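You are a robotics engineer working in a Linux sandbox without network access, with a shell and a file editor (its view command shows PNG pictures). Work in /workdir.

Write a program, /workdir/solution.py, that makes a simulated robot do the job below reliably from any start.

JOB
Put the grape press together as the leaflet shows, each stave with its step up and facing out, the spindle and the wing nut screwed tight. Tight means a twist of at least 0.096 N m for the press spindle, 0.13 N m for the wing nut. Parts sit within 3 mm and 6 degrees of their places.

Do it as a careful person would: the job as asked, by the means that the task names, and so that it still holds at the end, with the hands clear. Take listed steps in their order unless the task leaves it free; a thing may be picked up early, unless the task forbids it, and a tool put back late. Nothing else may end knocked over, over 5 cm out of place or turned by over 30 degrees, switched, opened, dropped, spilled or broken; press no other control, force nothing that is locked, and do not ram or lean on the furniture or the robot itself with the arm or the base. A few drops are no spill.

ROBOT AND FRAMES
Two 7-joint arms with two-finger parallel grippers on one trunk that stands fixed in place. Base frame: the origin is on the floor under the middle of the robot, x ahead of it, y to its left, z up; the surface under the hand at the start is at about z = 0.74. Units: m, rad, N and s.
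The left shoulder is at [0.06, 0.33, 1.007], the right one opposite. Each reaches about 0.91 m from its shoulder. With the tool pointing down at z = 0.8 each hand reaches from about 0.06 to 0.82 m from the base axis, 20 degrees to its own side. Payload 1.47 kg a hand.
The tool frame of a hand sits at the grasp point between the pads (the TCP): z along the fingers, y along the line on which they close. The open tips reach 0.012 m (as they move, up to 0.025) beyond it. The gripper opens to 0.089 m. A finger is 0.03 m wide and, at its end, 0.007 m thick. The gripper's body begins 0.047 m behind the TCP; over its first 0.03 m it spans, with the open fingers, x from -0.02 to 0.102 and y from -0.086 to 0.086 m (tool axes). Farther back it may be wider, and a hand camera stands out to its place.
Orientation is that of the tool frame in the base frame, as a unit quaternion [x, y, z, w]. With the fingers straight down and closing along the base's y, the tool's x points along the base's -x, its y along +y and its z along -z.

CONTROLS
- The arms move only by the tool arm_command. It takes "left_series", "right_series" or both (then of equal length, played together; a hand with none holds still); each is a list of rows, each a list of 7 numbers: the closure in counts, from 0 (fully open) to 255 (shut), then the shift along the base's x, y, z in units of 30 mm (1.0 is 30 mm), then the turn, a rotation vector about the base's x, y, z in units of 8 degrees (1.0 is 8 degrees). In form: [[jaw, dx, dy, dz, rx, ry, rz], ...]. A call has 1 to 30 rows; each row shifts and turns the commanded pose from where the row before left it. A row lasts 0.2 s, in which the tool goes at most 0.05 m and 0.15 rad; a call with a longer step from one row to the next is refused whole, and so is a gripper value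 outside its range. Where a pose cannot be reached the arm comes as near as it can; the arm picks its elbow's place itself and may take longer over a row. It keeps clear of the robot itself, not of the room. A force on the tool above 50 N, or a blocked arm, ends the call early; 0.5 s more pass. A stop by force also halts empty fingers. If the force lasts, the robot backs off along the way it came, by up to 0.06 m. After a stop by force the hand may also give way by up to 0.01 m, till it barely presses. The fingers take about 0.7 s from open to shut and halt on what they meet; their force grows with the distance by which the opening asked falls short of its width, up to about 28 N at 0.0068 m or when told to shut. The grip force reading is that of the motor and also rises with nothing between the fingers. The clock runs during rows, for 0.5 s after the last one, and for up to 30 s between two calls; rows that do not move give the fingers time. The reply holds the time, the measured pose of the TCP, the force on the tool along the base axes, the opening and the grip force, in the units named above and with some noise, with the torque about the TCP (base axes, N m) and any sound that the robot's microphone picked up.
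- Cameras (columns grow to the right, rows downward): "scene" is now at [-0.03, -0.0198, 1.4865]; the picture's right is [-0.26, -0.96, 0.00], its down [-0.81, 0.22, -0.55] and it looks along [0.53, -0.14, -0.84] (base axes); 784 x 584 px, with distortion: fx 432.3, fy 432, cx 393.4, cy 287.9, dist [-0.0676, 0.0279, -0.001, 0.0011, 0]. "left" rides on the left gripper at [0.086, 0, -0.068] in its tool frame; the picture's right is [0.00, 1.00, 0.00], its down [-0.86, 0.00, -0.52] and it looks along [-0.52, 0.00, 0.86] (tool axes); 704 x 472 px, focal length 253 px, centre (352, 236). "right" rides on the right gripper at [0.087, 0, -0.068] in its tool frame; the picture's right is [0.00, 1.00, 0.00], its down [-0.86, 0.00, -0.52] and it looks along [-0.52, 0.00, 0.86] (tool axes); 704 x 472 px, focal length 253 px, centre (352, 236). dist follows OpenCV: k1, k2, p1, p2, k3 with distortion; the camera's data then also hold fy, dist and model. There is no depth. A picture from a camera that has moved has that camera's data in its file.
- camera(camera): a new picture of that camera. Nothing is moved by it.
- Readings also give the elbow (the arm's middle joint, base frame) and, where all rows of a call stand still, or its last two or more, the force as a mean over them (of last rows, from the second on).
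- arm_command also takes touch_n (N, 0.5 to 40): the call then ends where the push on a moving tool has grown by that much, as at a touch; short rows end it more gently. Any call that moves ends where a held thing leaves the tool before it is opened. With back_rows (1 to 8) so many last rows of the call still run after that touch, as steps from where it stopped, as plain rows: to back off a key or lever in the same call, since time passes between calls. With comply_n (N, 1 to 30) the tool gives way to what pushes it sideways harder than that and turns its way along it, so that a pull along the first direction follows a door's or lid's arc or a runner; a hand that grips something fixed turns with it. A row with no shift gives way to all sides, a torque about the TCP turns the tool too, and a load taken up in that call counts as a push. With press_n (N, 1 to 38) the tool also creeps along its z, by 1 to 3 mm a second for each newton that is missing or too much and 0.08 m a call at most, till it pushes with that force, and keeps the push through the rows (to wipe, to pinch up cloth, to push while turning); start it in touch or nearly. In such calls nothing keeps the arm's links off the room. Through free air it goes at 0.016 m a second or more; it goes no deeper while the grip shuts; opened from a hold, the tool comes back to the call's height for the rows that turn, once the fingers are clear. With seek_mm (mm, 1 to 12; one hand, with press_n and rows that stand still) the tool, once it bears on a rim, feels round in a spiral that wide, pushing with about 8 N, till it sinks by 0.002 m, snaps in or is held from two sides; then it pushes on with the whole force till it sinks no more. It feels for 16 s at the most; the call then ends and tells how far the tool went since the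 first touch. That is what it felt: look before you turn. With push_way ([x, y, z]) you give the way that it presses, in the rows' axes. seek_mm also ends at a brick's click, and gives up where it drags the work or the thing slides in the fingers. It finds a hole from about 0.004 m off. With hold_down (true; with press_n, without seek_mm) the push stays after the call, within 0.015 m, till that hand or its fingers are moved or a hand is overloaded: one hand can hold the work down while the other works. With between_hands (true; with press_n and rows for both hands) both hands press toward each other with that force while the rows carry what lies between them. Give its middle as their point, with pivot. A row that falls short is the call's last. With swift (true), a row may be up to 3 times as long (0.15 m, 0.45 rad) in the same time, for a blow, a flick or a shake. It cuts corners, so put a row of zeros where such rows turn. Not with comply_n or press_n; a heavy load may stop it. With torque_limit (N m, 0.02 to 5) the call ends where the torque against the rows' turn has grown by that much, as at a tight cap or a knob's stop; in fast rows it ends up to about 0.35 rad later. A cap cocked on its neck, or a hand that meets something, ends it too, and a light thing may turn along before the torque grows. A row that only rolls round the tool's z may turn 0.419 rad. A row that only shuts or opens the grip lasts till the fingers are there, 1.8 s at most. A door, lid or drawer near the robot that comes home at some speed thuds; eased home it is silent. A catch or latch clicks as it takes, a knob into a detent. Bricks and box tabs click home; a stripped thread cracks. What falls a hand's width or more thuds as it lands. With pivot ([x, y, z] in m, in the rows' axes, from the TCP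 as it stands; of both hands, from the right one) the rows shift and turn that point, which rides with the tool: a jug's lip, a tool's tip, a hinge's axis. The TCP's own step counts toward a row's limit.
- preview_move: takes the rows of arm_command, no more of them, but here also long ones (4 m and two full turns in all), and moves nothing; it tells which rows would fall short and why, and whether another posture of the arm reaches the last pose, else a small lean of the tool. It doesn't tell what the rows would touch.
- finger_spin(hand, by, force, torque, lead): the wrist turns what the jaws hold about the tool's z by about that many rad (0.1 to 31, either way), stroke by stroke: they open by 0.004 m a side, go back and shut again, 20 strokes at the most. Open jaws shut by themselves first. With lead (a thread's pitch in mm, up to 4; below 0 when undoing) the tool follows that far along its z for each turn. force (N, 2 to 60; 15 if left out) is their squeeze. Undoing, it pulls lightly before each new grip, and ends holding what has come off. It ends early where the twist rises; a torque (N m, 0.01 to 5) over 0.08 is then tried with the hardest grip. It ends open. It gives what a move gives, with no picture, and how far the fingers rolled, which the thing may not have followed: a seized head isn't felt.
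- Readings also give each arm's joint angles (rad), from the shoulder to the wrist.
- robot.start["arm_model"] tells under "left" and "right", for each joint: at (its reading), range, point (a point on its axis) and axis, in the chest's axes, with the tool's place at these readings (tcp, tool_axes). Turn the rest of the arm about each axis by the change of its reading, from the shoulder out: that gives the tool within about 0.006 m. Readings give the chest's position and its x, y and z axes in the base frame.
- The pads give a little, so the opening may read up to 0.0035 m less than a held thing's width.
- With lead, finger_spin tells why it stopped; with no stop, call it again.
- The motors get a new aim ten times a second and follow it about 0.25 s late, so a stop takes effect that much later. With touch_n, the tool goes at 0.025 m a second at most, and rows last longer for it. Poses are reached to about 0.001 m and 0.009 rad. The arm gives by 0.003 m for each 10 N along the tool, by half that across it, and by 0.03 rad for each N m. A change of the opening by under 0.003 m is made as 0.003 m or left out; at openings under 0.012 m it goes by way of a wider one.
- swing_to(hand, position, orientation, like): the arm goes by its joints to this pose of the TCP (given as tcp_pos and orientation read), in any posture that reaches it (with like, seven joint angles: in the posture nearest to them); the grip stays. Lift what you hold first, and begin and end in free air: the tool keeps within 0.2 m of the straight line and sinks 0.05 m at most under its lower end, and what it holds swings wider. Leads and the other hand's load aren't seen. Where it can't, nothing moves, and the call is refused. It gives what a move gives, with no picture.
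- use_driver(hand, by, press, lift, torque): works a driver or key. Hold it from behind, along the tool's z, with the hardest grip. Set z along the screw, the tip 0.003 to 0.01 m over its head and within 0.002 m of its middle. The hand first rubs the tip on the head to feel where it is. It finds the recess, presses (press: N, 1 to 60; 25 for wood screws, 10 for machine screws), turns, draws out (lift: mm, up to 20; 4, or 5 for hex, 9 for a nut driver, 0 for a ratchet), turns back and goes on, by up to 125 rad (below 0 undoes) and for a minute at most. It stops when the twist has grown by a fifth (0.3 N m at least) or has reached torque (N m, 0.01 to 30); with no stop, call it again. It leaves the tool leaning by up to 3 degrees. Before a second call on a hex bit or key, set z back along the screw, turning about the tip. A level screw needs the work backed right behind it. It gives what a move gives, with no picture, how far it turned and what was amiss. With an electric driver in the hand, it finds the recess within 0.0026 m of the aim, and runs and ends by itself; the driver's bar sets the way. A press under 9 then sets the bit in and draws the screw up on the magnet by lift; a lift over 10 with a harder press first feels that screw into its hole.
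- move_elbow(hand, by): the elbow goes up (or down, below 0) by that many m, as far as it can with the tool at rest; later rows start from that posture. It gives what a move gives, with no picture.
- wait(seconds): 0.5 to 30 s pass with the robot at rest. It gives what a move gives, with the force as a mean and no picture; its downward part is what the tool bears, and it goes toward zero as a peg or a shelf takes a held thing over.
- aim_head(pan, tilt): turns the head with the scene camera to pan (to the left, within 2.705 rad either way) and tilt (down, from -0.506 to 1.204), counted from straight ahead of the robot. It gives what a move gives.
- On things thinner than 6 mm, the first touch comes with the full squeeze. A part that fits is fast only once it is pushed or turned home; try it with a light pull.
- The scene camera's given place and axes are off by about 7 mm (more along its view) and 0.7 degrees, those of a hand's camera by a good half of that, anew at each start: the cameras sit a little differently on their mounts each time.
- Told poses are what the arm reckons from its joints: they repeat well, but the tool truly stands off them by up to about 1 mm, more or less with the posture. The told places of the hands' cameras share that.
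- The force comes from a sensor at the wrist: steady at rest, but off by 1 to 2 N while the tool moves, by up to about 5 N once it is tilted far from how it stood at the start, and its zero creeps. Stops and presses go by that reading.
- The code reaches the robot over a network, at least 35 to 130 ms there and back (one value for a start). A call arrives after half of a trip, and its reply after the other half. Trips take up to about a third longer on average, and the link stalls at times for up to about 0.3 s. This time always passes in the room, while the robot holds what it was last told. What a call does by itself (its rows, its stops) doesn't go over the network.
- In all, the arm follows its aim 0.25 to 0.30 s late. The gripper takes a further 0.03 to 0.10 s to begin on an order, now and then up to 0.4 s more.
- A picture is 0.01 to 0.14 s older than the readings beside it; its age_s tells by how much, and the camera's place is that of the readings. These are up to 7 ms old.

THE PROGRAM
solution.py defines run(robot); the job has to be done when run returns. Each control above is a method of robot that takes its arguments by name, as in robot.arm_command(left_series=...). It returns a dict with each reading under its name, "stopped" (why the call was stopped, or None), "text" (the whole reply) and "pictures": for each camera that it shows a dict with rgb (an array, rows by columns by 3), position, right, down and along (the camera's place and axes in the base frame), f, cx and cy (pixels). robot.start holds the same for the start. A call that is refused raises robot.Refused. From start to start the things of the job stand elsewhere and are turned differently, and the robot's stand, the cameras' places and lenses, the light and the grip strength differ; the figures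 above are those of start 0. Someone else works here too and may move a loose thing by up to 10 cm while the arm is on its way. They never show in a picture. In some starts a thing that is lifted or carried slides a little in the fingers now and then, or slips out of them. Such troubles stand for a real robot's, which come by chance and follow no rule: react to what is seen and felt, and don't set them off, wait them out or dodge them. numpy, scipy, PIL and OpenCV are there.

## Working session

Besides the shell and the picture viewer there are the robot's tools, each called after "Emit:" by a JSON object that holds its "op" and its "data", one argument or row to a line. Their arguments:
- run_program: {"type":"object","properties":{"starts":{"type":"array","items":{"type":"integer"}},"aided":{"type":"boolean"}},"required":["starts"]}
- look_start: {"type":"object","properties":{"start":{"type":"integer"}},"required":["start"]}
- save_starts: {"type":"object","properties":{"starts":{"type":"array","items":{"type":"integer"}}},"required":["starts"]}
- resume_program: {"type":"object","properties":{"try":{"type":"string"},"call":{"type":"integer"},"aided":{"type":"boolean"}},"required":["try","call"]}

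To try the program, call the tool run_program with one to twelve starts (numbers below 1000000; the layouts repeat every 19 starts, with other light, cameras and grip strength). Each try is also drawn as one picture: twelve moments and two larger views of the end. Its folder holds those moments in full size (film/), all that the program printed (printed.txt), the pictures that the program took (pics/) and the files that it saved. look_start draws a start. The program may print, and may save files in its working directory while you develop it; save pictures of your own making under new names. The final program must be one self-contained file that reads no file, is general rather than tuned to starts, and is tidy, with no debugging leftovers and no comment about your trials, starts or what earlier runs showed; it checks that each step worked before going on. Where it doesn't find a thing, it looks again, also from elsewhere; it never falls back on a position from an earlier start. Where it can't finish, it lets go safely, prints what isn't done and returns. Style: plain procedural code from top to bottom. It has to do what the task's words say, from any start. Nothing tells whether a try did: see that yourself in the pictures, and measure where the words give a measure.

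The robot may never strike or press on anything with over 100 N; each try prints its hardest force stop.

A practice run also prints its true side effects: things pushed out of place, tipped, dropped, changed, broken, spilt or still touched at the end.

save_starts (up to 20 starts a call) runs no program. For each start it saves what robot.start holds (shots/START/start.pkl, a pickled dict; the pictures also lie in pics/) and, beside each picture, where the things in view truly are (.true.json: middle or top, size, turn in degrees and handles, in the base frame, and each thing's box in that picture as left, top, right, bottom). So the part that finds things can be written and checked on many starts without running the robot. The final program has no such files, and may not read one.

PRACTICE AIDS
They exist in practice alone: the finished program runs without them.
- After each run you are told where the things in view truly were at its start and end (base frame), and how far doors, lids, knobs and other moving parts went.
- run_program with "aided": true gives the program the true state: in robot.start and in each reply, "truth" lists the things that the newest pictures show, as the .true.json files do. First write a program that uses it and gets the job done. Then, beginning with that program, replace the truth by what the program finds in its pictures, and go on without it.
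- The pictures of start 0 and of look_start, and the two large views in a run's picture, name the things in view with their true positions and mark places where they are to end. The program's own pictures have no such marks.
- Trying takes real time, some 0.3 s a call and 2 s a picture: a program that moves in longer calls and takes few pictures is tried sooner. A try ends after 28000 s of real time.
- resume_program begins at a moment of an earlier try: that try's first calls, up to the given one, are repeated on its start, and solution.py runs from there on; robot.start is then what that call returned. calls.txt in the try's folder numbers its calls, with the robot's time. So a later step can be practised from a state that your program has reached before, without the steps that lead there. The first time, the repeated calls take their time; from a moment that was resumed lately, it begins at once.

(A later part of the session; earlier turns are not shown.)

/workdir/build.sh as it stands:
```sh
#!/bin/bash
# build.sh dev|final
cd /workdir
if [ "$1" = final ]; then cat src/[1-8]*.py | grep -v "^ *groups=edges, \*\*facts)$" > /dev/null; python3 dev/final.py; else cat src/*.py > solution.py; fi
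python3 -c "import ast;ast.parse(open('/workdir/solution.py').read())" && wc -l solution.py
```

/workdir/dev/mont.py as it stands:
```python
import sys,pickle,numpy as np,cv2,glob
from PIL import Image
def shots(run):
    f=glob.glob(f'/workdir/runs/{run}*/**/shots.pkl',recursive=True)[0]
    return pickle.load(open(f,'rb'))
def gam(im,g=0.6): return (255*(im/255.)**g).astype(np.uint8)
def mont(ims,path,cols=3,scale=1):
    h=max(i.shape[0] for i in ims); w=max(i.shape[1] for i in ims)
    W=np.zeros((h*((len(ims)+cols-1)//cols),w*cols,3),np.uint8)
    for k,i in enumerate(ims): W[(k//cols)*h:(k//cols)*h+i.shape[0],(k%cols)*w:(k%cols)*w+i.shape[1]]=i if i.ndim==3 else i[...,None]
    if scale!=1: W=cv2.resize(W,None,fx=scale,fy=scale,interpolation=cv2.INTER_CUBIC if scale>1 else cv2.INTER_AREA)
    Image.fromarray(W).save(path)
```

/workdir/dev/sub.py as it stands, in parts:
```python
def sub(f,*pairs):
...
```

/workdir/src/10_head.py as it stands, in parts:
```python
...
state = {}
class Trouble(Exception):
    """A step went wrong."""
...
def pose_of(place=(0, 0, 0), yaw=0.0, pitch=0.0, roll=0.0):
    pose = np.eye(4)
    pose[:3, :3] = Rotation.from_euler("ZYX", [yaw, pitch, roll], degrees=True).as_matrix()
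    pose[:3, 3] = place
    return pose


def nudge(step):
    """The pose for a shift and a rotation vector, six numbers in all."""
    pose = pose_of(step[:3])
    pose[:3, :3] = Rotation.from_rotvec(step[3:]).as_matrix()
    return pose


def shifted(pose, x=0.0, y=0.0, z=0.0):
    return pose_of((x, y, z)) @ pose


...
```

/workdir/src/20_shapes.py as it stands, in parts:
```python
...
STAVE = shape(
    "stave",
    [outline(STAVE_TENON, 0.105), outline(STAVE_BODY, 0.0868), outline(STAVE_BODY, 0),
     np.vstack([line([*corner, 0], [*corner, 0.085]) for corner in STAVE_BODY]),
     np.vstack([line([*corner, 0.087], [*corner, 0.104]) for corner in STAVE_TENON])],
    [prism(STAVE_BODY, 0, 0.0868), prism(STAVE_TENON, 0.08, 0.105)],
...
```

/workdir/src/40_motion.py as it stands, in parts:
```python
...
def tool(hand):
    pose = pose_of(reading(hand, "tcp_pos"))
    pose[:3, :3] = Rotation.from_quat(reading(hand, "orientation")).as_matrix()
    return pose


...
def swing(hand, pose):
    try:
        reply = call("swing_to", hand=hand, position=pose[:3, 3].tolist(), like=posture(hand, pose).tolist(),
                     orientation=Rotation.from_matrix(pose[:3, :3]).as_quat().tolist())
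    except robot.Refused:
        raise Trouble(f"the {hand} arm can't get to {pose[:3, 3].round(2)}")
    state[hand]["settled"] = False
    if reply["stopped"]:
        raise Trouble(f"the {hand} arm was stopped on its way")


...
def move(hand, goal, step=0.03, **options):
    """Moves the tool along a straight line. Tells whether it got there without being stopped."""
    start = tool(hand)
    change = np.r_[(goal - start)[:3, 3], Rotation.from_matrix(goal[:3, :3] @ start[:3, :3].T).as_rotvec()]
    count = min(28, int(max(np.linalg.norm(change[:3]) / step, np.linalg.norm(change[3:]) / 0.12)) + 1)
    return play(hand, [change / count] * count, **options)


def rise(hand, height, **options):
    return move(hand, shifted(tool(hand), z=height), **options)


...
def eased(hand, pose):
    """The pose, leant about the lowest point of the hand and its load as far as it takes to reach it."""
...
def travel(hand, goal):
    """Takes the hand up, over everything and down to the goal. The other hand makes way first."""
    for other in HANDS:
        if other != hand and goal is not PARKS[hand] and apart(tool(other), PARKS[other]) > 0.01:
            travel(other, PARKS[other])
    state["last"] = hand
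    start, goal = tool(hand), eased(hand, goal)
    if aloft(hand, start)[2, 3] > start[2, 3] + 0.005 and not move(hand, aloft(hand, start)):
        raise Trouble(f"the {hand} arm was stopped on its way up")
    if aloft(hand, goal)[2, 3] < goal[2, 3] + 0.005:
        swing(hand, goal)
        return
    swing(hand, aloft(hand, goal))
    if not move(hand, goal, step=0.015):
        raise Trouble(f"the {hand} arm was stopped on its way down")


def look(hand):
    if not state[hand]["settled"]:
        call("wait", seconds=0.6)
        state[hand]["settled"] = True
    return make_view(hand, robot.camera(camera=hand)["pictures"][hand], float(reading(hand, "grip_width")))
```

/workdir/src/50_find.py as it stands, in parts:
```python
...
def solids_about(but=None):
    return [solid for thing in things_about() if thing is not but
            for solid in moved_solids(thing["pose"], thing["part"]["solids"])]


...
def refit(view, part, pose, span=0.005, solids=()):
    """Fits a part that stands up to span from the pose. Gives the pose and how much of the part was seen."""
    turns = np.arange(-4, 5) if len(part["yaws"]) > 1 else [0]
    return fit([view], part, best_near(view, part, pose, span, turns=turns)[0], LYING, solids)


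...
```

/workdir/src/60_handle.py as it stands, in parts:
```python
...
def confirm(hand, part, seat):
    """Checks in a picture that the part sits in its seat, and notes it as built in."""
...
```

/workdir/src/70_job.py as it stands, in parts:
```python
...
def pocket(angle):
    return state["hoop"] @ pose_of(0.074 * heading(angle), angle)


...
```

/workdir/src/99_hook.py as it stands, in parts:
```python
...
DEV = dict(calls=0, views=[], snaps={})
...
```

```bash
cd /workdir && cat src/70_job.py src/99_hook.py dev/resume.py dev/t.py dev/sub.py
```

```text
# ---------------------------------------------------------------- the staves

def pocket(angle):
    return state["hoop"] @ pose_of(0.074 * heading(angle), angle)


def see_pockets(view, solids=()):
    """Notes where the pocket hoop sits, and the press under it, as this arm reckons it in its present posture."""
    pose, seen = refit(view, POCKET_HOOP, levelled(view["hand"], state["press"]) @ state["hoop"], 0.004,
                       [*solids_about(), *solids])
    if seen < 0.4:
        raise Trouble("the pocket hoop isn't where it was")
    state["press"] = pose @ inverse(state["hoop"])


def take_stave(hand, slot, grip):
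    rack = state["rack"]
    if not sight(hand, rack, rack["pose"] @ SLOTS[slot] @ grip, 0.026):
        raise Trouble("the rack isn't where it was")
    held = grasp(hand, STAVE, rack["pose"] @ SLOTS[slot], grip)
    state["slots"].remove(slot)
    rack["part"] = rack_with(state["slots"])
    return held


def retake_stave(hand, angle, grip):
    state["built"].pop()
    travel(hand, shifted(state["press"] @ pocket(angle) @ grip, z=0.075))
    set_jaws(hand, 0.026)
    view = look(hand)
    see_pockets(view)
    pose, seen = fit([view], STAVE, state["press"] @ pocket(angle), [0.0007, 0.0007, 0.0003, 1e-5, 1e-5, 0.01],
                     solids_about())
    return grasp(hand, STAVE, pose, grip)


def stand_stave(hand, angle, held):
    travel(hand, shifted(state["press"] @ pocket(angle) @ inverse(held), z=0.05))
    if not holds(hand, STAVE):
        raise Trouble("a stave slipped out of the fingers")
    view = look(hand)
    see_pockets(view, moved_solids(view["tool"] @ held, STAVE["solids"]))
    goal = state["press"] @ pocket(angle) @ inverse(held)
    set_in(hand, STAVE, goal, 0.022, 0.0012)
    let_go(hand, STAVE)
    confirm(hand, STAVE, pocket(angle))


def stave_ways(sources, angle):
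    """The hands and grips that take a stave from one of the sources to this pocket, easiest first."""
    ways = [(ease(hand, pose @ grip) + ease(hand, state["press"] @ pocket(angle) @ grip), hand, source, grip)
            for hand in HANDS for source, pose in sources for grip in (grip_pose(STAVE, g) for g in STAVE["grips"])]
    return [way[1:] for way in sorted(ways, key=lambda way: -way[0]) if way[0] > -np.inf]


def stand_staves(angles):
    """Fills these pockets. One that no hand can serve from the rack gets its stave by way of the last of them."""
    for angle in angles:
        if any(part is STAVE and apart(seat, pocket(angle)) < 0.01 for part, seat in state["built"]):
            continue
        sources = [(slot, state["rack"]["pose"] @ SLOTS[slot]) for slot in state["slots"]]
        first = angle if stave_ways(sources, angle) else angles[-1]
        ways = stave_ways(sources, first)
        onward = stave_ways([(first, state["press"] @ pocket(first))], angle)
        if not ways or not onward:
            raise Trouble("no stave can be brought to a pocket")
        hand, slot, grip = ways[0]
        stand_stave(hand, first, take_stave(hand, slot, grip))
        if first != angle:
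            hand, _, grip = onward[0]
            stand_stave(hand, angle, retake_stave(hand, first, grip))


# ---------------------------------------------------------------- the threads

def twist(hand):
    return reading(hand, "ft_torque")[2]


def screw_on(part, start, end, entry, tight):
    """Sets a threaded part on at the height start and screws it down to the height end, till the twist is tight."""
    seats = seats_at(start)
    hand, held = fetch(part, seats)
    goal = bring(hand, part, held, best_seat(hand, held, seats, turn=120)[1], entry)
    if entry:
        set_in(hand, part, goal, entry, 0.002)
    else:
        move(hand, shifted(goal, z=0.004), step=0.005, touch_n=4)
        move(hand, shifted(goal, z=-0.003), step=0.001, touch_n=3)
    level, free = tool(hand)[2, 3], twist(hand)
    for stroke in range(int((start - end) / 0.001) + 8):
        here = tool(hand)
        row = np.r_[goal[:2, 3] - here[:2, 3], level - 0.001 * (stroke + 1) - here[2, 3], 0, 0, -np.pi] / 12
        if not play(hand, [row] * 12, torque_limit=0.08):
            break
        set_jaws(hand, FULL_OPENING)
        play(hand, [[0, 0, 0, 0, 0, np.pi / 8]] * 8)
        set_jaws(hand, 0)
    for _ in range(20):
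        play(hand, [[0, 0, 0, 0, 0, np.radians(-2)]] * 2)
        if twist(hand) - free > tight:
            break
    else:
        raise Trouble(f"the {part['name']} doesn't get tight")
    seat = pose_of((0, 0, end), yaw_of(inverse(state["press"]) @ tool(hand) @ held))
    let_go(hand, part)
    state["built"].append((part, seat))


# ---------------------------------------------------------------- the job

def get_ready():
    start = state["reading"] = robot.start
    state.update(loose=[], built=[], press=np.eye(4), chest=pose_of(start["chest position"]),
                 slots=list(range(len(SLOTS))), hoop=pose_of((0, 0, 0.04)))
    for hand in HANDS:
        model = start["arm_model"][hand]
        state[hand] = dict(model=model, shoulder=carry(state["chest"], model["point"][0]),
                           camera=inverse(tool(hand)) @ told_camera(start["pictures"][hand]), mount=np.zeros(6),
                           jaw=0, hang=0.025, table=0.74, settled=True)
    for _ in range(3):
        state["press"] = find_base()
        if calibrate("right") and calibrate("left"):
            state["built"].append((BASE, np.eye(4)))
            break
    else:
        raise Trouble("the press base wasn't seen clearly")
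    rack = rack_with(state["slots"])
    survey([rack, TOP_HOOP, BLOCK, BLOCK], "left")
    survey([POCKET_HOOP, PLATE, DISC, STAND, NUT], "right")
    state["rack"] = next(thing for thing in state["loose"] if thing["part"] is rack)


def put_spindle():
    global fetch
    plain = fetch
    fetch = lambda part, seats: plain(STAND, seats, SPINDLE, pose_of((0, 0, 0.007)))
    try:
        screw_on(SPINDLE, 0.056, 0.046, 0, 0.2)
    finally:
        fetch = plain


STEPS = [
    ("the press base", get_ready),
    ("the drain disc", lambda: put_on(DISC, seats_at(0.04), 0.016, 0.001)),
    ("the pocket hoop", lambda: put_on(POCKET_HOOP, seats_at(0.04, (0, 180)), 0.0295, 0.0012)),
    ("the seven back staves", lambda: stand_staves([-90, -60, -30, 0, 30, 60, 90])),
    ("the five front staves", lambda: stand_staves([-120, -150, 180, 150, 120])),
    ("the top hoop", lambda: put_on(TOP_HOOP, seats_at(0.1262), 0.0188, 0.0015, short=0.0105)),
    ("the spindle", put_spindle),
    ("the pressing plate", lambda: put_on(PLATE, seats_at(0.056), 0.1303, 0.002, short=0.016)),
    ("the first block", lambda: put_on(BLOCK, seats_at(0.112), 0.0743, 0.002)),
    ("the second block", lambda: put_on(BLOCK, seats_at(0.1403), 0.046, 0.002)),
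    ("the wing nut", lambda: screw_on(NUT, 0.1795, 0.1686, 0.0068, 0.3)),
]


def run(the_robot):
    global robot
    robot = the_robot
    for number, (name, step) in enumerate(STEPS):
        for _ in range(4):
            try:
                step()
                break
            except Trouble as trouble:
                reason = str(trouble)
                recover(reason)
        else:
            print(f"Not done: {', '.join(name for name, _ in STEPS[number:])}, because {reason}.")
            return
    for hand in HANDS:
        travel(hand, PARKS[hand])


def recover(reason):
    for hand in HANDS:
        if state[hand]["jaw"] == 255:
            if reading(hand, "grip_width") > 0.002 and "left the tool" not in state["reading"]["text"]:
                raise RuntimeError(reason)
            set_jaws(hand, 0.03)
            state[hand]["hang"] = 0.025


# ---------------------------------------------------------------- dev hook
import pickle, time, copy, inspect, traceback
np.set_printoptions(suppress=True, linewidth=200, precision=1)
DEV = dict(calls=0, views=[], snaps={})
_print = print
def print(*a):
    _print(*a, file=open('log.txt', 'a'))
    if str(a[0]).startswith(('Not done', 'CRASH', 'END', 'TROUBLE', '##')): _print(*[str(x)[-260:] for x in a])
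_ti = Trouble.__init__
def _init(self, m):
    _ti(self, m); print('TROUBLE c%d' % DEV['calls'], m)
Trouble.__init__ = _init
RESUME = None
#RESUME
def _mm(p): return '[%s|%.1f t%.1f]' % (' '.join('%.1f' % v for v in p[:3, 3] * 1000), yaw_of(p), tilt_of(p))
def _who():
    return '/'.join(list(dict.fromkeys(f.function for f in inspect.stack(0)[2:8][::-1] if not f.function.startswith(('_', '<')) and f.function not in ('play', 'call', 'run', 'move', 'f')))[-2:])
_call = call
def call(control, **a):
    try:
        r = _call(control, **a)
    except robot.Refused as e:
        print('REFUSED', control, str(e)[:300]); raise
    DEV['calls'] += 1
    h = a.get('hand') or ('left' if 'left_series' in a else 'right')
    if control != 'wait':
        ex = [l for l in r['text'].split('\n') if not l.startswith(('left_', 'right_', 'chest', 'head', 'time', 'stops so', 'left joints', 'right joints')) and 'mean force' not in l]
        ex = [e.replace("; the commanded pose now lies on the row's line, as far along as the tool got", '').replace('the force on the tool changed by as much as was asked', 'TOUCH') for e in ex]
        print(' c%d %.0f %s %s %s F%s T%s w%.1f %s' % (DEV['calls'], r['time'], h[0], _who(), _mm(tool(h)), r[h + '_wrist_force'], r[h + '_ft_torque'], r[h + '_grip_width'] * 1000, ex or ''))
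    return r
_make_view = make_view
def make_view(hand, picture, width):
    v = _make_view(hand, picture, width); DEV['calls'] += 1; v['n'] = DEV['calls']
    DEV['views'].append(dict(hand=hand, n=v['n'], who=_who(), w=width, mount=state[hand]['mount'].copy(), camera=state[hand]['camera'],
        picture={k: (cv2.imencode('.png', np.asarray(x))[1] if k == 'rgb' else x) for k, x in picture.items()}, fits=[],
        things=[(t['part']['name'], t['pose'].copy()) for t in things_about()], slots=list(state.get('slots', []))))
    v['dev'] = DEV['views'][-1]
    return v
_fit = fit
def fit(views, part, start, *a, **k):
    p, q = _fit(views, part, start, *a, **k)
    views[-1]['dev']['fits'].append((part['name'], p.copy(), q, _who()))
    if q > 0.55 or 'scan' not in _who():
        print('   FIT v%d %s %s %s q%.2f moved %s' % (views[-1]['n'], _who(), part['name'], _mm(p), q, _mm(inverse(start) @ p)))
    return p, q
_set_in = set_in
def set_in(hand, part, goal, *a, **k):
    c = DEV['calls']
    try:
        return _set_in(hand, part, goal, *a, **k)
    finally:
        print('  SET', part['name'], hand, 'calls', DEV['calls'] - c, 'off', (tool(hand) - goal)[:3, 3] * 1000)
_in_hand = in_hand
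def in_hand(view, part, held):
    r = _in_hand(view, part, held)
    print('  HELD', part['name'], _mm(inverse(held) @ r))
    return r
_run = run
def run(r):
    t = time.process_time()
    def logged(name, step):
        def f():
            print('STEP', name, 'call', DEV['calls'], 'cpu %.0f' % (time.process_time() - t))
            if 'chest' in state: DEV['snaps'][name] = (DEV['calls'], pickle.dumps({k: v for k, v in state.items() if k != 'reading'}))
            step()
        return name, f
    STEPS[:] = [logged(*s) for s in STEPS]
    if RESUME:
        import base64, zlib
        global robot
        robot = r
        DEV['calls'], name, blob = RESUME
        state.update(pickle.loads(zlib.decompress(base64.b64decode(blob)))); state['reading'] = r.start
        known = {p['name']: p for p in globals().values() if isinstance(p, dict) and 'sparse' in p}
        for th in state['loose']: th['part'] = known.get(th['part']['name'], th['part'])
        state['built'] = [(known[p['name']], s) for p, s in state['built']]
        STEPS[:] = STEPS[[n for n, _ in STEPS].index(name):]
        if 'experiment' in globals(): STEPS[:] = [('experiment', experiment)]
    try:
        _run(r)
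    except Exception as e:
        print('TB', traceback.format_exc()); print('CRASH', repr(e))
    print('END calls', DEV['calls'], 'cpu %.0f' % (time.process_time() - t))
    pickle.dump(DEV, open('dev.pkl', 'wb'))
import sys,pickle,glob,base64,zlib
run,key=sys.argv[1:3]
D=pickle.load(open(f'/workdir/runs/{run}/dev.pkl','rb'))
name=[n for n in D['snaps'] if key in n][0]; c,blob=D['snaps'][name]
s=''.join(open(f).read() for f in sorted(glob.glob('/workdir/src/*.py')))
s=s.replace('#RESUME',f'RESUME = ({c}, {name!r}, {base64.b64encode(zlib.compress(blob)).decode()!r})')
if len(sys.argv)>3: s+=open(sys.argv[3]).read()
open('/workdir/solution.py','w').write(s); print(run,name,'call',c)
import sys,glob,pickle,json,time
sys.path.insert(0,'/workdir/dev')
from mont import shots,gam,mont
exec(''.join(open(f).read() for f in sorted(glob.glob('/workdir/src/*.py')) if not f.endswith('99_hook.py')))
np.set_printoptions(suppress=True,linewidth=170,precision=2)
CAM=pose_of([0.0865,0,-0.068]); _a=np.arcsin(0.5185); CAM[:3,:3]=np.array([[0,1,0],[-np.cos(_a),0,-np.sin(_a)],[-np.sin(_a),0,np.cos(_a)]]).T
def load(run):
    s=shots(run)
    for h in ('left','right'):
        cs=[c for c in s if c['hand']==h]
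        if not cs: continue
        Ts=[]
        for c in cs:
            T=pose_of(c['tcp']); T[:3,:3]=Rotation.from_quat(c['quat']).as_matrix(); Ts.append(inverse(T)@told_camera(c))
        T=np.median(Ts,0); T[:3,:3]=Rotation.from_matrix(T[:3,:3]).as_matrix()
        state[h]=dict(camera=T,mount=np.zeros(6))
    V=[]
    for c in s:
        if c['hand']=='scene': continue
        v=make_view(c['hand'],c,c['w']); v['name']=c['name']; v['rgb']=c['rgb']; V.append(v)
    return V,s[0].get('T')
def show(v,part,pose,half=None,k=4,solids=(),found=True):
    e=moved(pose,part['edges']); px=project(v,e[:,:3])
    vis=in_picture(v,px)&~hidden(v,e[:,:3],[*v['solids'],*moved_solids(pose,part['solids']),*solids])
    q=px[vis] if vis.any() else px
    c=(q.min(0)+q.max(0))/2; half=half or int((q.max(0)-q.min(0)).max()/2+10)
    x0,y0=int(c[0]-half),int(c[1]-half); 
    if k is None or k>20: k=(k or 500)/(2*half)
    M=np.array([[k,0,-k*x0],[0,k,-k*y0]],float)
    im=cv2.warpAffine(gam(v['rgb'],0.6),M,(int(2*half*k),int(2*half*k)),flags=cv2.INTER_CUBIC)
    for p in px[vis]: cv2.circle(im,(int(round((p[0]-x0)*k*8)),int(round((p[1]-y0)*k*8))),8,(0,255,0),-1,cv2.LINE_AA,3)
    return im
def residuals(items,part):
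    """items: (view,pose,mount,solids). Per edge group: offset along the level normal and in z (mm)."""
    for gi,g in enumerate(part['groups']):
        A=[];b=[];nv=0;nc=0
        sub=dict(part,edges=g)
        for v,pose,mount,sol in items:
            state[v['hand']]['mount']=mount
            m=match(v,sub,pose,2,sol); nv+=m['visible']; nc+=m['close']
            if not len(m['points']): continue
            idx=[np.argmin(abs(g[:,:3]-p).sum(1)) for p in m['points']]; t=g[idx,3:]
            n=np.c_[t[:,1],-t[:,0],0*t[:,0]]; z=np.tile([0,0,1.],(len(t),1))
            if abs(t[0,2])>0.9: n=np.tile([1.,0,0],(len(t),1)); z=np.tile([0,1.,0],(len(t),1))
            f=lambda d:((project(v,carry(pose,m['points']+d))-m['pixels'])*m['normals']).sum(1)
            e=f(0); A.append(np.c_[f(n*1e-3)-e,f(z*1e-3)-e]); b.append(-e)
        if not A: print(gi,'none'); continue
        A=np.vstack(A); b=np.concatenate(b); x=np.zeros(2)
        for _ in range(20):
            w=1/(1+((A@x-b)/0.4)**2); x=np.linalg.solve(A.T@(A*w[:,None])+np.eye(2)*1e-1,A.T@(b*w))
        print(gi,'p0',g[0,:3]*1000,'out,z',x,'n',len(b),'vis',nv,'close %.2f'%(nc/max(nv,1)),'mad %.2f'%np.median(abs(A@x-b)))
RUNS=['013_start19','013_start21']+['014_start%d'%k for k in (0,9,26,30,35,41)]
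def profile(items,r,z,solids=(),reach=2.5,bins=180):
    part=shape([ring(r,z,bins)],solids); A=[];B=[]
    for v,pose,mount,sol in items:
        state[v['hand']]['mount']=mount; m=match(v,part,pose,reach,sol)
        if not len(m['points']): continue
        c=inverse(pose)@camera_of(v); d=np.c_[(m['pixels']-v['centre'])/v['f'],np.ones(len(m['pixels']))]@c[:3,:3].T
        P=c[:3,3]+d*((z-c[2,3])/d[:,2])[:,None]; A.append(np.arctan2(P[:,1],P[:,0])); B.append(np.hypot(P[:,0],P[:,1]))
    A=np.concatenate(A);B=np.concatenate(B); k=np.round(A/2/np.pi*bins).astype(int)%bins
    pr=np.array([np.median(B[k==i]) if (k==i).any() else np.nan for i in range(bins)]); pr[np.isnan(pr)]=np.nanmean(pr)
    F=np.fft.rfft(pr-pr.mean())/bins*2; top=np.argsort(-abs(F))[:3]
    print('mean %.2f'%(pr.mean()*1e3),[(int(n),round(abs(F[n])*1e3,2),round(-np.degrees(np.angle(F[n]))/max(n,1),1)) for n in top],'min %.2f max %.2f'%(pr.min()*1e3,pr.max()*1e3))
    return pr
def tune(make,x,items,slack,rounds=4):
    """items: list of [views,pose,mount,solids]; fits geometry parameters (mm) with a free pose per item."""
    names=list(x); v0=np.array([x[n] for n in names],float)
    mk=lambda v:make(**{n:a*1e-3 for n,a in zip(names,v)})
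    for it in range(rounds):
        part=mk(v0); D=[(mk(v0+np.eye(len(v0))[i]*1e-4)['edges'][:,:3]-part['edges'][:,:3])/1e-4 for i in range(len(v0))]
        from scipy.spatial import cKDTree
        tree=cKDTree(part['edges'][:,:3]); N=np.eye(len(v0))*3.; g=np.zeros(len(v0)); Q=[]
        for I in items:
            vs,p,m,sol=I; state[vs[0]['hand']]['mount']=m; p,q=fit(vs,part,p,slack,sol,reaches=(2.5,2,1.5)); I[1]=p; Q.append(q); rows=[];es=[]
            for v in vs:
                mm=match(v,part,p,2,sol)
                if not len(mm['points']): continue
                idx=tree.query(mm['points'])[1]; f=lambda P:((project(v,carry(p,P))-mm['pixels'])*mm['normals']).sum(1)
                e=f(mm['points']); rows.append(np.c_[np.array([(f(mm['points']+d[idx]*1e-2)-e)/1e-2 for d in D]).T,np.array([(f(carry(nudge(np.eye(6)[i]*1e-5),mm['points']))-e)/1e-5*slack[i] for i in range(6)]).T]); es.append(e)
            A=np.vstack(rows); e=np.concatenate(es); w=1/(1+(e/0.5)**2); H=A.T@(A*w[:,None]); b=A.T@(e*w); n=len(v0)
            C=np.linalg.inv(H[n:,n:]+np.eye(6)*0.36); N+=H[:n,:n]-H[:n,n:]@C@H[n:,:n]; g+=b[:n]-H[:n,n:]@C@b[n:]
        v0=v0-1.5*np.linalg.solve(N,g)
    print({n:round(float(a),2) for n,a in zip(names,v0)},'q',np.array(Q))
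    return mk(v0)
def loadrun(run):
    D=pickle.load(open(f'/workdir/runs/{run}/dev.pkl','rb')); V={}
    for d in D['views']:
        p=dict(d['picture']); p['rgb']=cv2.imdecode(p['rgb'],1); h=d['hand']
        state[h]=dict(camera=d['camera'],mount=d['mount'])
        v=make_view(h,p,d['w']); v.update(rgb=p['rgb'],dev=d); V[d['n']]=v
    return V
def use(v): state[v['hand']]=dict(camera=v['dev']['camera'],mount=v['dev']['mount'],table=0.74); return v
def fitted(v,name,k=-1): return [f for f in v['dev']['fits'] if f[0]==name][k][1]
def sub(f,*pairs):
    f='/workdir/src/'+f; s=open(f).read()
    for a,b in pairs:
        if isinstance(a,tuple):
            i=s.index(a[0]); j=s.index(a[1],i) if a[1] else len(s); s=s[:i]+b+s[j:]
        else:
            assert a in s,(f,a)
            s=s.replace(a,b)
    open(f,'w').write(s)
```

```bash
cd /workdir; sed -n '/^def play/,/^def rise/p' runs/016_start0/solution.py; ls start0/pics runs/018_start0
```

```text
def play(hand, rows, **options):
    """Runs rows of a shift and a rotation vector, then rests. Tells whether they ran to their end."""
    series = [[state[hand]["jaw"], *np.divide(row[:3], 0.03).tolist(), *(np.degrees(row[3:]) / 8).tolist()]
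              for row in [*rows, np.zeros(6), np.zeros(6)]]
    reply = call("arm_command", **{f"{hand}_series": series}, **options)
    start, total = state[hand]["aim"], np.sum([np.zeros(6), *rows], axis=0)
    if reply["stopped"] and total[:3].any():
        total *= np.clip((tool(hand) - start)[:3, 3] @ total[:3] / (total[:3] @ total[:3]), 0, 1)
    state[hand]["aim"] = pose_of(start[:3, 3]) @ nudge(total) @ shifted(start, *-start[:3, 3])
    if "now the measured one" in reply["text"]:
        state[hand]["aim"] = tool(hand)
    state[hand]["settled"] = True
    return not reply["stopped"]


def move(hand, goal, step=0.03, **options):
    """Moves the tool along a straight line. Tells whether it got there without being stopped."""
    start = state[hand]["aim"]
    change = np.r_[(goal - start)[:3, 3], Rotation.from_matrix(goal[:3, :3] @ start[:3, :3].T).as_rotvec()]
    count = min(28, int(max(np.linalg.norm(change[:3]) / step, np.linalg.norm(change[3:]) / 0.12)) + 1)
    return play(hand, [change / count] * count, **options)


def rise(hand, height, **options):
runs/018_start0:
calls.txt
dev.pkl
film
film.png
log.txt
pics
printed.txt
solution.py
x.txt

start0/pics:
000_left.json
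000_left.png
000_right.json
000_right.png
000_scene.json
000_scene.png
```

View /workdir/start0/pics/000_scene.png

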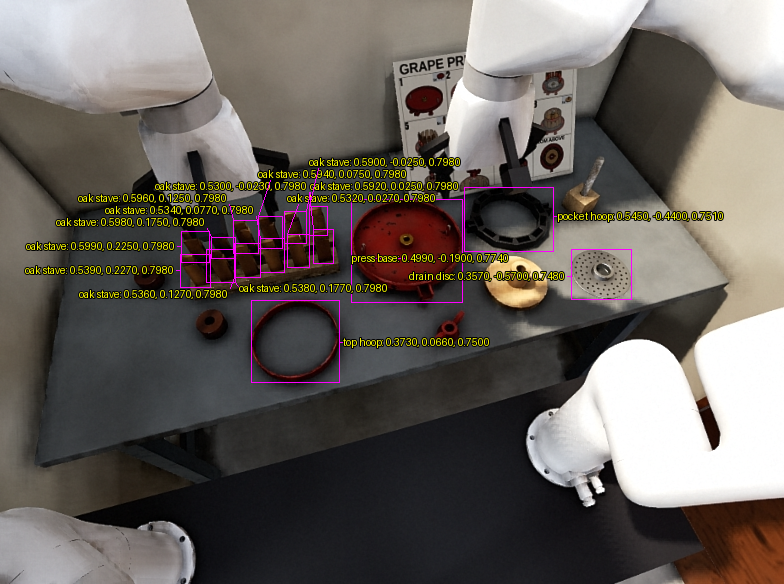

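```bash
cd /workdir && cat > /tmp/ed.py <<'EOF'
import sys; sys.path.insert(0,'/workdir/dev')
from sub import sub
sub('40_motion.py',
 ('''    state[hand]["settled"] = False
    if reply["stopped"]:''','''    state[hand].update(aim=tool(hand) if reply["stopped"] else pose, settled=False)
    if reply["stopped"]:'''),
 ('''    state[hand]["settled"] = True
    return not reply["stopped"]
''','''    start, total = state[hand]["aim"], np.sum([np.zeros(6), *rows], axis=0)
    if reply["stopped"] and total[:3].any():
        total *= np.clip((tool(hand) - start)[:3, 3] @ total[:3] / (total[:3] @ total[:3]), 0, 1)
    commanded = pose_of(start[:3, 3]) @ nudge(total) @ shifted(start, *-start[:3, 3])
    if "now the measured one" in reply["text"] or abs(commanded - tool(hand)).max() > 0.03:
        commanded = tool(hand)
    state[hand].update(aim=commanded, settled=True)
    return not reply["stopped"]
'''),
 ('''    start = tool(hand)
    change = np.r_''','''    start = state[hand]["aim"]
    change = np.r_'''),
 ('shifted(tool(hand), z=height), **options)','shifted(state[hand]["aim"], z=height), **options)'),
 ('start, goal = tool(hand), eased(hand, goal)','start, goal = state[hand]["aim"], eased(hand, goal)'))
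sub('70_job.py',
 ('jaw=0, hang=0.025,','aim=tool(hand), jaw=0, hang=0.025,'),
 ('''    confirm(hand, STAVE, pocket(angle))
''','''    rise(hand, 0.05)
    if refit(look(hand), STAVE, state["press"] @ pocket(angle), 0.002, solids_about())[1] < 0.5:
        raise Trouble("a stave isn't seen in its pocket")
    state["built"].append((STAVE, pocket(angle)))
'''))
sub('99_hook.py',("if 'chest' in state: DEV['snaps'][name] =","if 'chest' in state and name not in DEV['snaps']: DEV['snaps'][name] ="))
EOF
python3 /tmp/ed.py && ./build.sh dev
```

```text
1116 solution.py
```

Emit:
{"op": "run_program", "data": {
  "starts": [0,9]
}}

```text
start 0: the program ran to its end; ended at 1169 s after 636 calls; force stops 0; side effects: none; picture: runs/019_start0/film.png
truly, at the start (base frame, m): press base middle [0.499, -0.19, 0.774], turned -90.0 degrees; drain disc middle [0.357, -0.57, 0.748], turned 14.0 degrees; pocket hoop middle [0.545, -0.44, 0.751], turned -90.0 degrees; oak stave middle [0.539, 0.227, 0.798], turned -92.0 degrees; oak stave middle [0.538, 0.177, 0.798], turned -92.0 degrees; oak stave middle [0.536, 0.127, 0.798], turned -92.0 degrees; oak stave middle [0.534, 0.077, 0.798], turned -92.0 degrees; oak stave middle [0.532, 0.027, 0.798], turned -92.0 degrees; oak stave middle [0.53, -0.023, 0.798], turned -92.0 degrees; oak stave middle [0.599, 0.225, 0.798], turned -92.0 degrees; oak stave middle [0.598, 0.175, 0.798], turned -92.0 degrees; oak stave middle [0.596, 0.125, 0.798], turned -92.0 degrees; oak stave middle [0.594, 0.075, 0.798], turned -92.0 degrees; oak stave middle [0.592, 0.025, 0.798], turned -92.0 degrees; oak stave middle [0.59, -0.025, 0.798], turned -92.0 degrees; top hoop middle [0.373, 0.066, 0.75], turned -82.0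 degrees
truly, at the end (base frame, m): press base middle [0.499, -0.19, 0.774], turned -90.0 degrees; pocket hoop middle [0.512, -0.189, 0.791], turned -90.0 degrees; oak stave middle [0.439, -0.189, 0.832], turned -90.0 degrees; oak stave middle [0.512, -0.116, 0.833], turned -180.0 degrees; oak stave middle [0.549, -0.125, 0.833], turned 150.0 degrees; oak stave middle [0.586, -0.188, 0.833], turned 90.0 degrees; oak stave middle [0.55, -0.253, 0.832], turned 30.0 degrees; oak stave middle [0.513, -0.263, 0.832], turned 0.0 degrees; oak stave middle [0.475, -0.125, 0.832], turned -149.0 degrees; oak stave middle [0.448, -0.152, 0.832], turned -120.0 degrees; oak stave middle [0.449, -0.226, 0.832], turned -60.0 degrees; oak stave middle [0.476, -0.253, 0.832], turned -30.0 degrees; oak stave middle [0.576, -0.152, 0.833], turned 121.0 degrees; oak stave middle [0.577, -0.225, 0.832], turned 60.0 degrees; top hoop middle [0.511, -0.191, 0.877], turned -129.0 degrees; pressing plate middle [0.512, -0.189, 0.824], turned -12.0 degrees
TROUBLE c566 the block isn't seen in its seat
TROUBLE c586 the block isn't seen in its seat
TROUBLE c611 the block wasn't found
TROUBLE c636 the block wasn't found
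Not done: the first block, the second block, the wing nut, because the block wasn't found.
END calls 636 cpu 40

start 9: the program ran to its end; ended at 126 s after 70 calls; force stops 0; side effects: none; picture: runs/019_start9/film.png
truly, at the start (base frame, m): press base middle [0.45, -0.04, 0.774], turned -90.0 degrees; drain disc middle [0.303, -0.402, 0.748], turned -97.0 degrees; pocket hoop middle [0.486, -0.3, 0.751], turned -89.0 degrees; oak stave middle [0.617, 0.386, 0.798], turned -100.0 degrees; oak stave middle [0.608, 0.337, 0.798], turned -100.0 degrees; oak stave middle [0.599, 0.287, 0.798], turned -100.0 degrees; oak stave middle [0.59, 0.238, 0.798], turned -100.0 degrees; oak stave middle [0.581, 0.189, 0.798], turned -100.0 degrees; oak stave middle [0.572, 0.14, 0.798], turned -100.0 degrees; oak stave middle [0.676, 0.375, 0.798], turned -100.0 degrees; oak stave middle [0.667, 0.326, 0.798], turned -100.0 degrees; oak stave middle [0.658, 0.277, 0.798], turned -100.0 degrees; oak stave middle [0.649, 0.227, 0.798], turned -100.0 degrees; oak stave middle [0.64, 0.178, 0.798], turned -100.0 degrees; oak stave middle [0.631, 0.129, 0.798], turned -100.0 degrees; top hoop middle [0.437, 0.186, 0.75], turned -85.0 degrees
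truly, at the end (base frame, m): press base middle [0.45, -0.04, 0.774], turned -90.0 degrees; drain disc middle [0.303, -0.402, 0.748], turned -97.0 degrees; pocket hoop middle [0.486, -0.3, 0.751], turned -89.0 degrees; oak stave middle [0.617, 0.386, 0.798], turned -100.0 degrees; oak stave middle [0.608, 0.337, 0.798], turned -100.0 degrees; oak stave middle [0.599, 0.287, 0.798], turned -100.0 degrees; oak stave middle [0.59, 0.238, 0.798], turned -100.0 degrees; oak stave middle [0.581, 0.189, 0.798], turned -100.0 degrees; oak stave middle [0.572, 0.14, 0.798], turned -100.0 degrees; oak stave middle [0.676, 0.375, 0.798], turned -100.0 degrees; oak stave middle [0.667, 0.326, 0.798], turned -100.0 degrees; oak stave middle [0.658, 0.277, 0.798], turned -100.0 degrees; oak stave middle [0.649, 0.227, 0.798], turned -100.0 degrees; oak stave middle [0.64, 0.178, 0.798], turned -100.0 degrees; oak stave middle [0.631, 0.129, 0.798], turned -100.0 degrees; top hoop middle [0.437, 0.186, 0.75], turned -85.0 degrees
TROUBLE c70 the drain disc lies out of reach
TROUBLE c70 the drain disc lies out of reach
TROUBLE c70 the drain disc lies out of reach
TROUBLE c70 the drain disc lies out of reach
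Not done: the drain disc, the pocket hoop, the seven back staves, the five front staves, the top hoop, the spindle, the pressing plate, the first block, the second block, the wing nut, because the drain disc lies out of reach.
END calls 70 cpu 39
```

View /workdir/runs/019_start0/film.png

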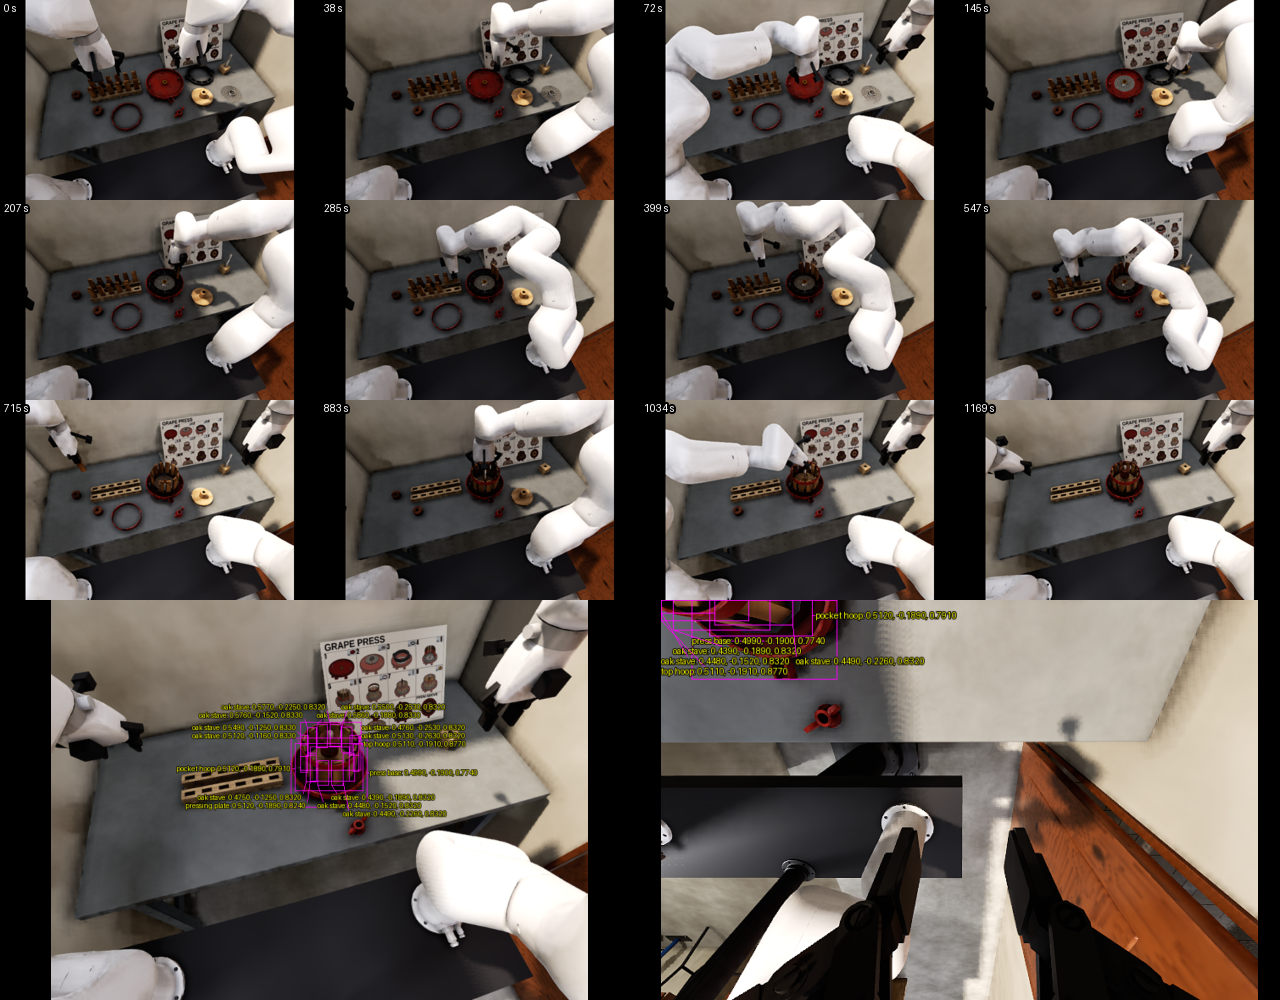

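```bash
cd /workdir && grep -E "SET|STEP" runs/019_start0/log.txt | cut -c1-150; sed -n '/STEP the top hoop/,/STEP the spindle/p' runs/019_start0/log.txt | cut -c1-220
```

```text
STEP the press base call 0 cpu 0
STEP the drain disc call 64 cpu 25
  SET drain disc right calls 3 off [0.3 0.1 0.3]
STEP the pocket hoop call 84 cpu 25
  SET pocket hoop right calls 3 off [ 0.  -0.2 -0.5]
STEP the seven back staves call 105 cpu 26
  SET stave right calls 12 off [-0.5  0.9 -0.4]
  SET stave right calls 3 off [0.3 0.4 0.5]
  SET stave right calls 15 off [-0.4  0.5 -0.3]
  SET stave right calls 15 off [-0.6  0.4 -0.7]
  SET stave right calls 12 off [-0.8  0.7 -0.9]
  SET stave right calls 3 off [ 0.1  0.1 -1. ]
  SET stave left calls 3 off [-0.3 -0.6 -1. ]
STEP the five front staves call 289 cpu 29
  SET stave right calls 12 off [-0.2  0.8 -1.1]
  SET stave right calls 3 off [ 0.1  0.2 -0.7]
  SET stave left calls 3 off [ 0.4  0.2 -0.8]
  SET stave left calls 3 off [ 0.4 -0.1 -1.1]
  SET stave left calls 3 off [ 0.4 -0.7 -1.3]
STEP the top hoop call 400 cpu 32
  SET top hoop right calls 3 off [-0.  -0.1 -0.3]
STEP the spindle call 421 cpu 33
STEP the pressing plate call 478 cpu 33
  SET pressing plate right calls 3 off [ 0.   0.6 -1.3]
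STEP the first block call 499 cpu 34
  SET block left calls 48 off [-0.5 -4.6 29.4]
STEP the first block call 566 cpu 34
  SET block left calls 3 off [-0.7 -0.2 29.8]
STEP the first block call 586 cpu 35
STEP the first block call 611 cpu 37
STEP the top hoop call 400 cpu 32
 c401 736 l travel/swing [299.8 360.3 1100.0|0.2 t0.3] F[0.4, -0.2, 0.0] T[0.04, 0.07, -0.01] w22.1 
 c402 740 r travel/swing [317.2 13.3 939.7|-46.1 t0.3] F[-0.2, 0.0, -0.5] T[0.01, -0.02, -0.01] w22.1 
 c403 742 r sight/travel [317.3 12.0 850.4|-46.7 t0.2] F[-0.1, -0.3, -0.4] T[0.05, 0.0, 0.0] w22.1 
 c404 743 r sight/set_jaws [317.7 13.0 850.3|-46.7 t0.2] F[-0.1, -0.4, -0.5] T[0.05, -0.01, 0.0] w24.8 
   FIT v405 sight/refit top hoop [373.4 65.2 739.3|1.8 t0.0] q0.60 moved [-0.2 -0.6 -0.4|3.2 t0.0]
 c406 745 r fetch/grasp [320.6 8.6 813.3|-43.4 t0.3] F[-0.3, -0.1, -0.5] T[0.01, -0.04, 0.0] w24.8 
 c407 747 r fetch/grasp [320.0 8.3 782.9|-43.4 t0.3] F[-0.2, 0.0, -0.3] T[0.0, -0.01, 0.0] w24.8 
 c408 749 r fetch/grasp [320.3 8.2 772.9|-43.4 t0.3] F[-0.2, 0.1, -0.7] T[-0.02, -0.03, 0.0] w24.8 
 c409 750 r grasp/set_jaws [320.1 8.2 772.9|-43.3 t0.3] F[-0.8, -0.1, -0.6] T[0.02, 0.07, 0.02] w4.0 
 c410 752 r grasp/rise [319.4 7.9 803.0|-43.4 t0.3] F[0.0, -0.1, -3.1] T[-0.12, 0.14, -0.02] w4.4 
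 c411 754 r bring/travel [319.7 8.0 954.0|-43.4 t0.3] F[-0.1, 0.0, -3.1] T[-0.13, 0.12, -0.01] w4.4 
 c412 757 r travel/swing [434.2 -188.3 950.6|-89.4 t0.2] F[-0.2, -0.1, -3.1] T[0.01, 0.17, -0.01] w4.4 
   FIT v414 bring/in_hand top hoop [514.6 -186.8 912.4|-44.3 t0.6] q0.70 moved [-0.4 -0.6 0.3|0.0 t0.7]
  HELD top hoop [0.3 1.5 -4.7|0.0 t0.7]
   FIT v414 see_press/refit press base [512.2 -190.4 740.0|0.3 t0.0] q0.87 moved [0.1 0.2 0.2|-0.3 t0.0]
 c415 761 r put_on/set_in [431.7 -192.2 930.1|-89.8 t0.4] F[-0.1, -0.2, -3.0] T[0.03, 0.18, 0.0] w4.4 
 c416 766 r put_on/set_in [432.1 -192.3 915.8|-89.7 t0.7] F[-0.4, 0.1, -1.2] T[0.07, -0.05, 0.01] w4.0 
 c417 767 r put_on/set_in [432.1 -192.2 913.9|-89.7 t0.8] F[-0.6, 0.0, -1.1] T[0.09, -0.12, 0.0] w4.0 
  SET top hoop right calls 3 off [-0.  -0.1 -0.3]
 c418 768 r let_go/set_jaws [432.2 -192.4 912.9|-89.7 t0.8] F[-0.4, -0.2, -0.6] T[0.04, -0.06, -0.01] w14.1 
 c419 770 r let_go/rise [431.8 -192.6 938.5|-89.7 t0.8] F[-0.1, 0.1, -0.9] T[-0.02, -0.01, -0.01] w14.1 
 c420 771 r put_on/confirm [431.3 -192.7 989.9|-89.7 t0.8] F[0.1, 0.0, -0.7] T[0.0, 0.02, -0.01] w14.1 
   FIT v421 put_on/confirm top hoop [511.1 -191.6 865.7|-44.7 t0.4] q0.80 moved [0.0 -0.3 -0.4|-0.0 t0.4]
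STEP the spindle call 421 cpu 33
```

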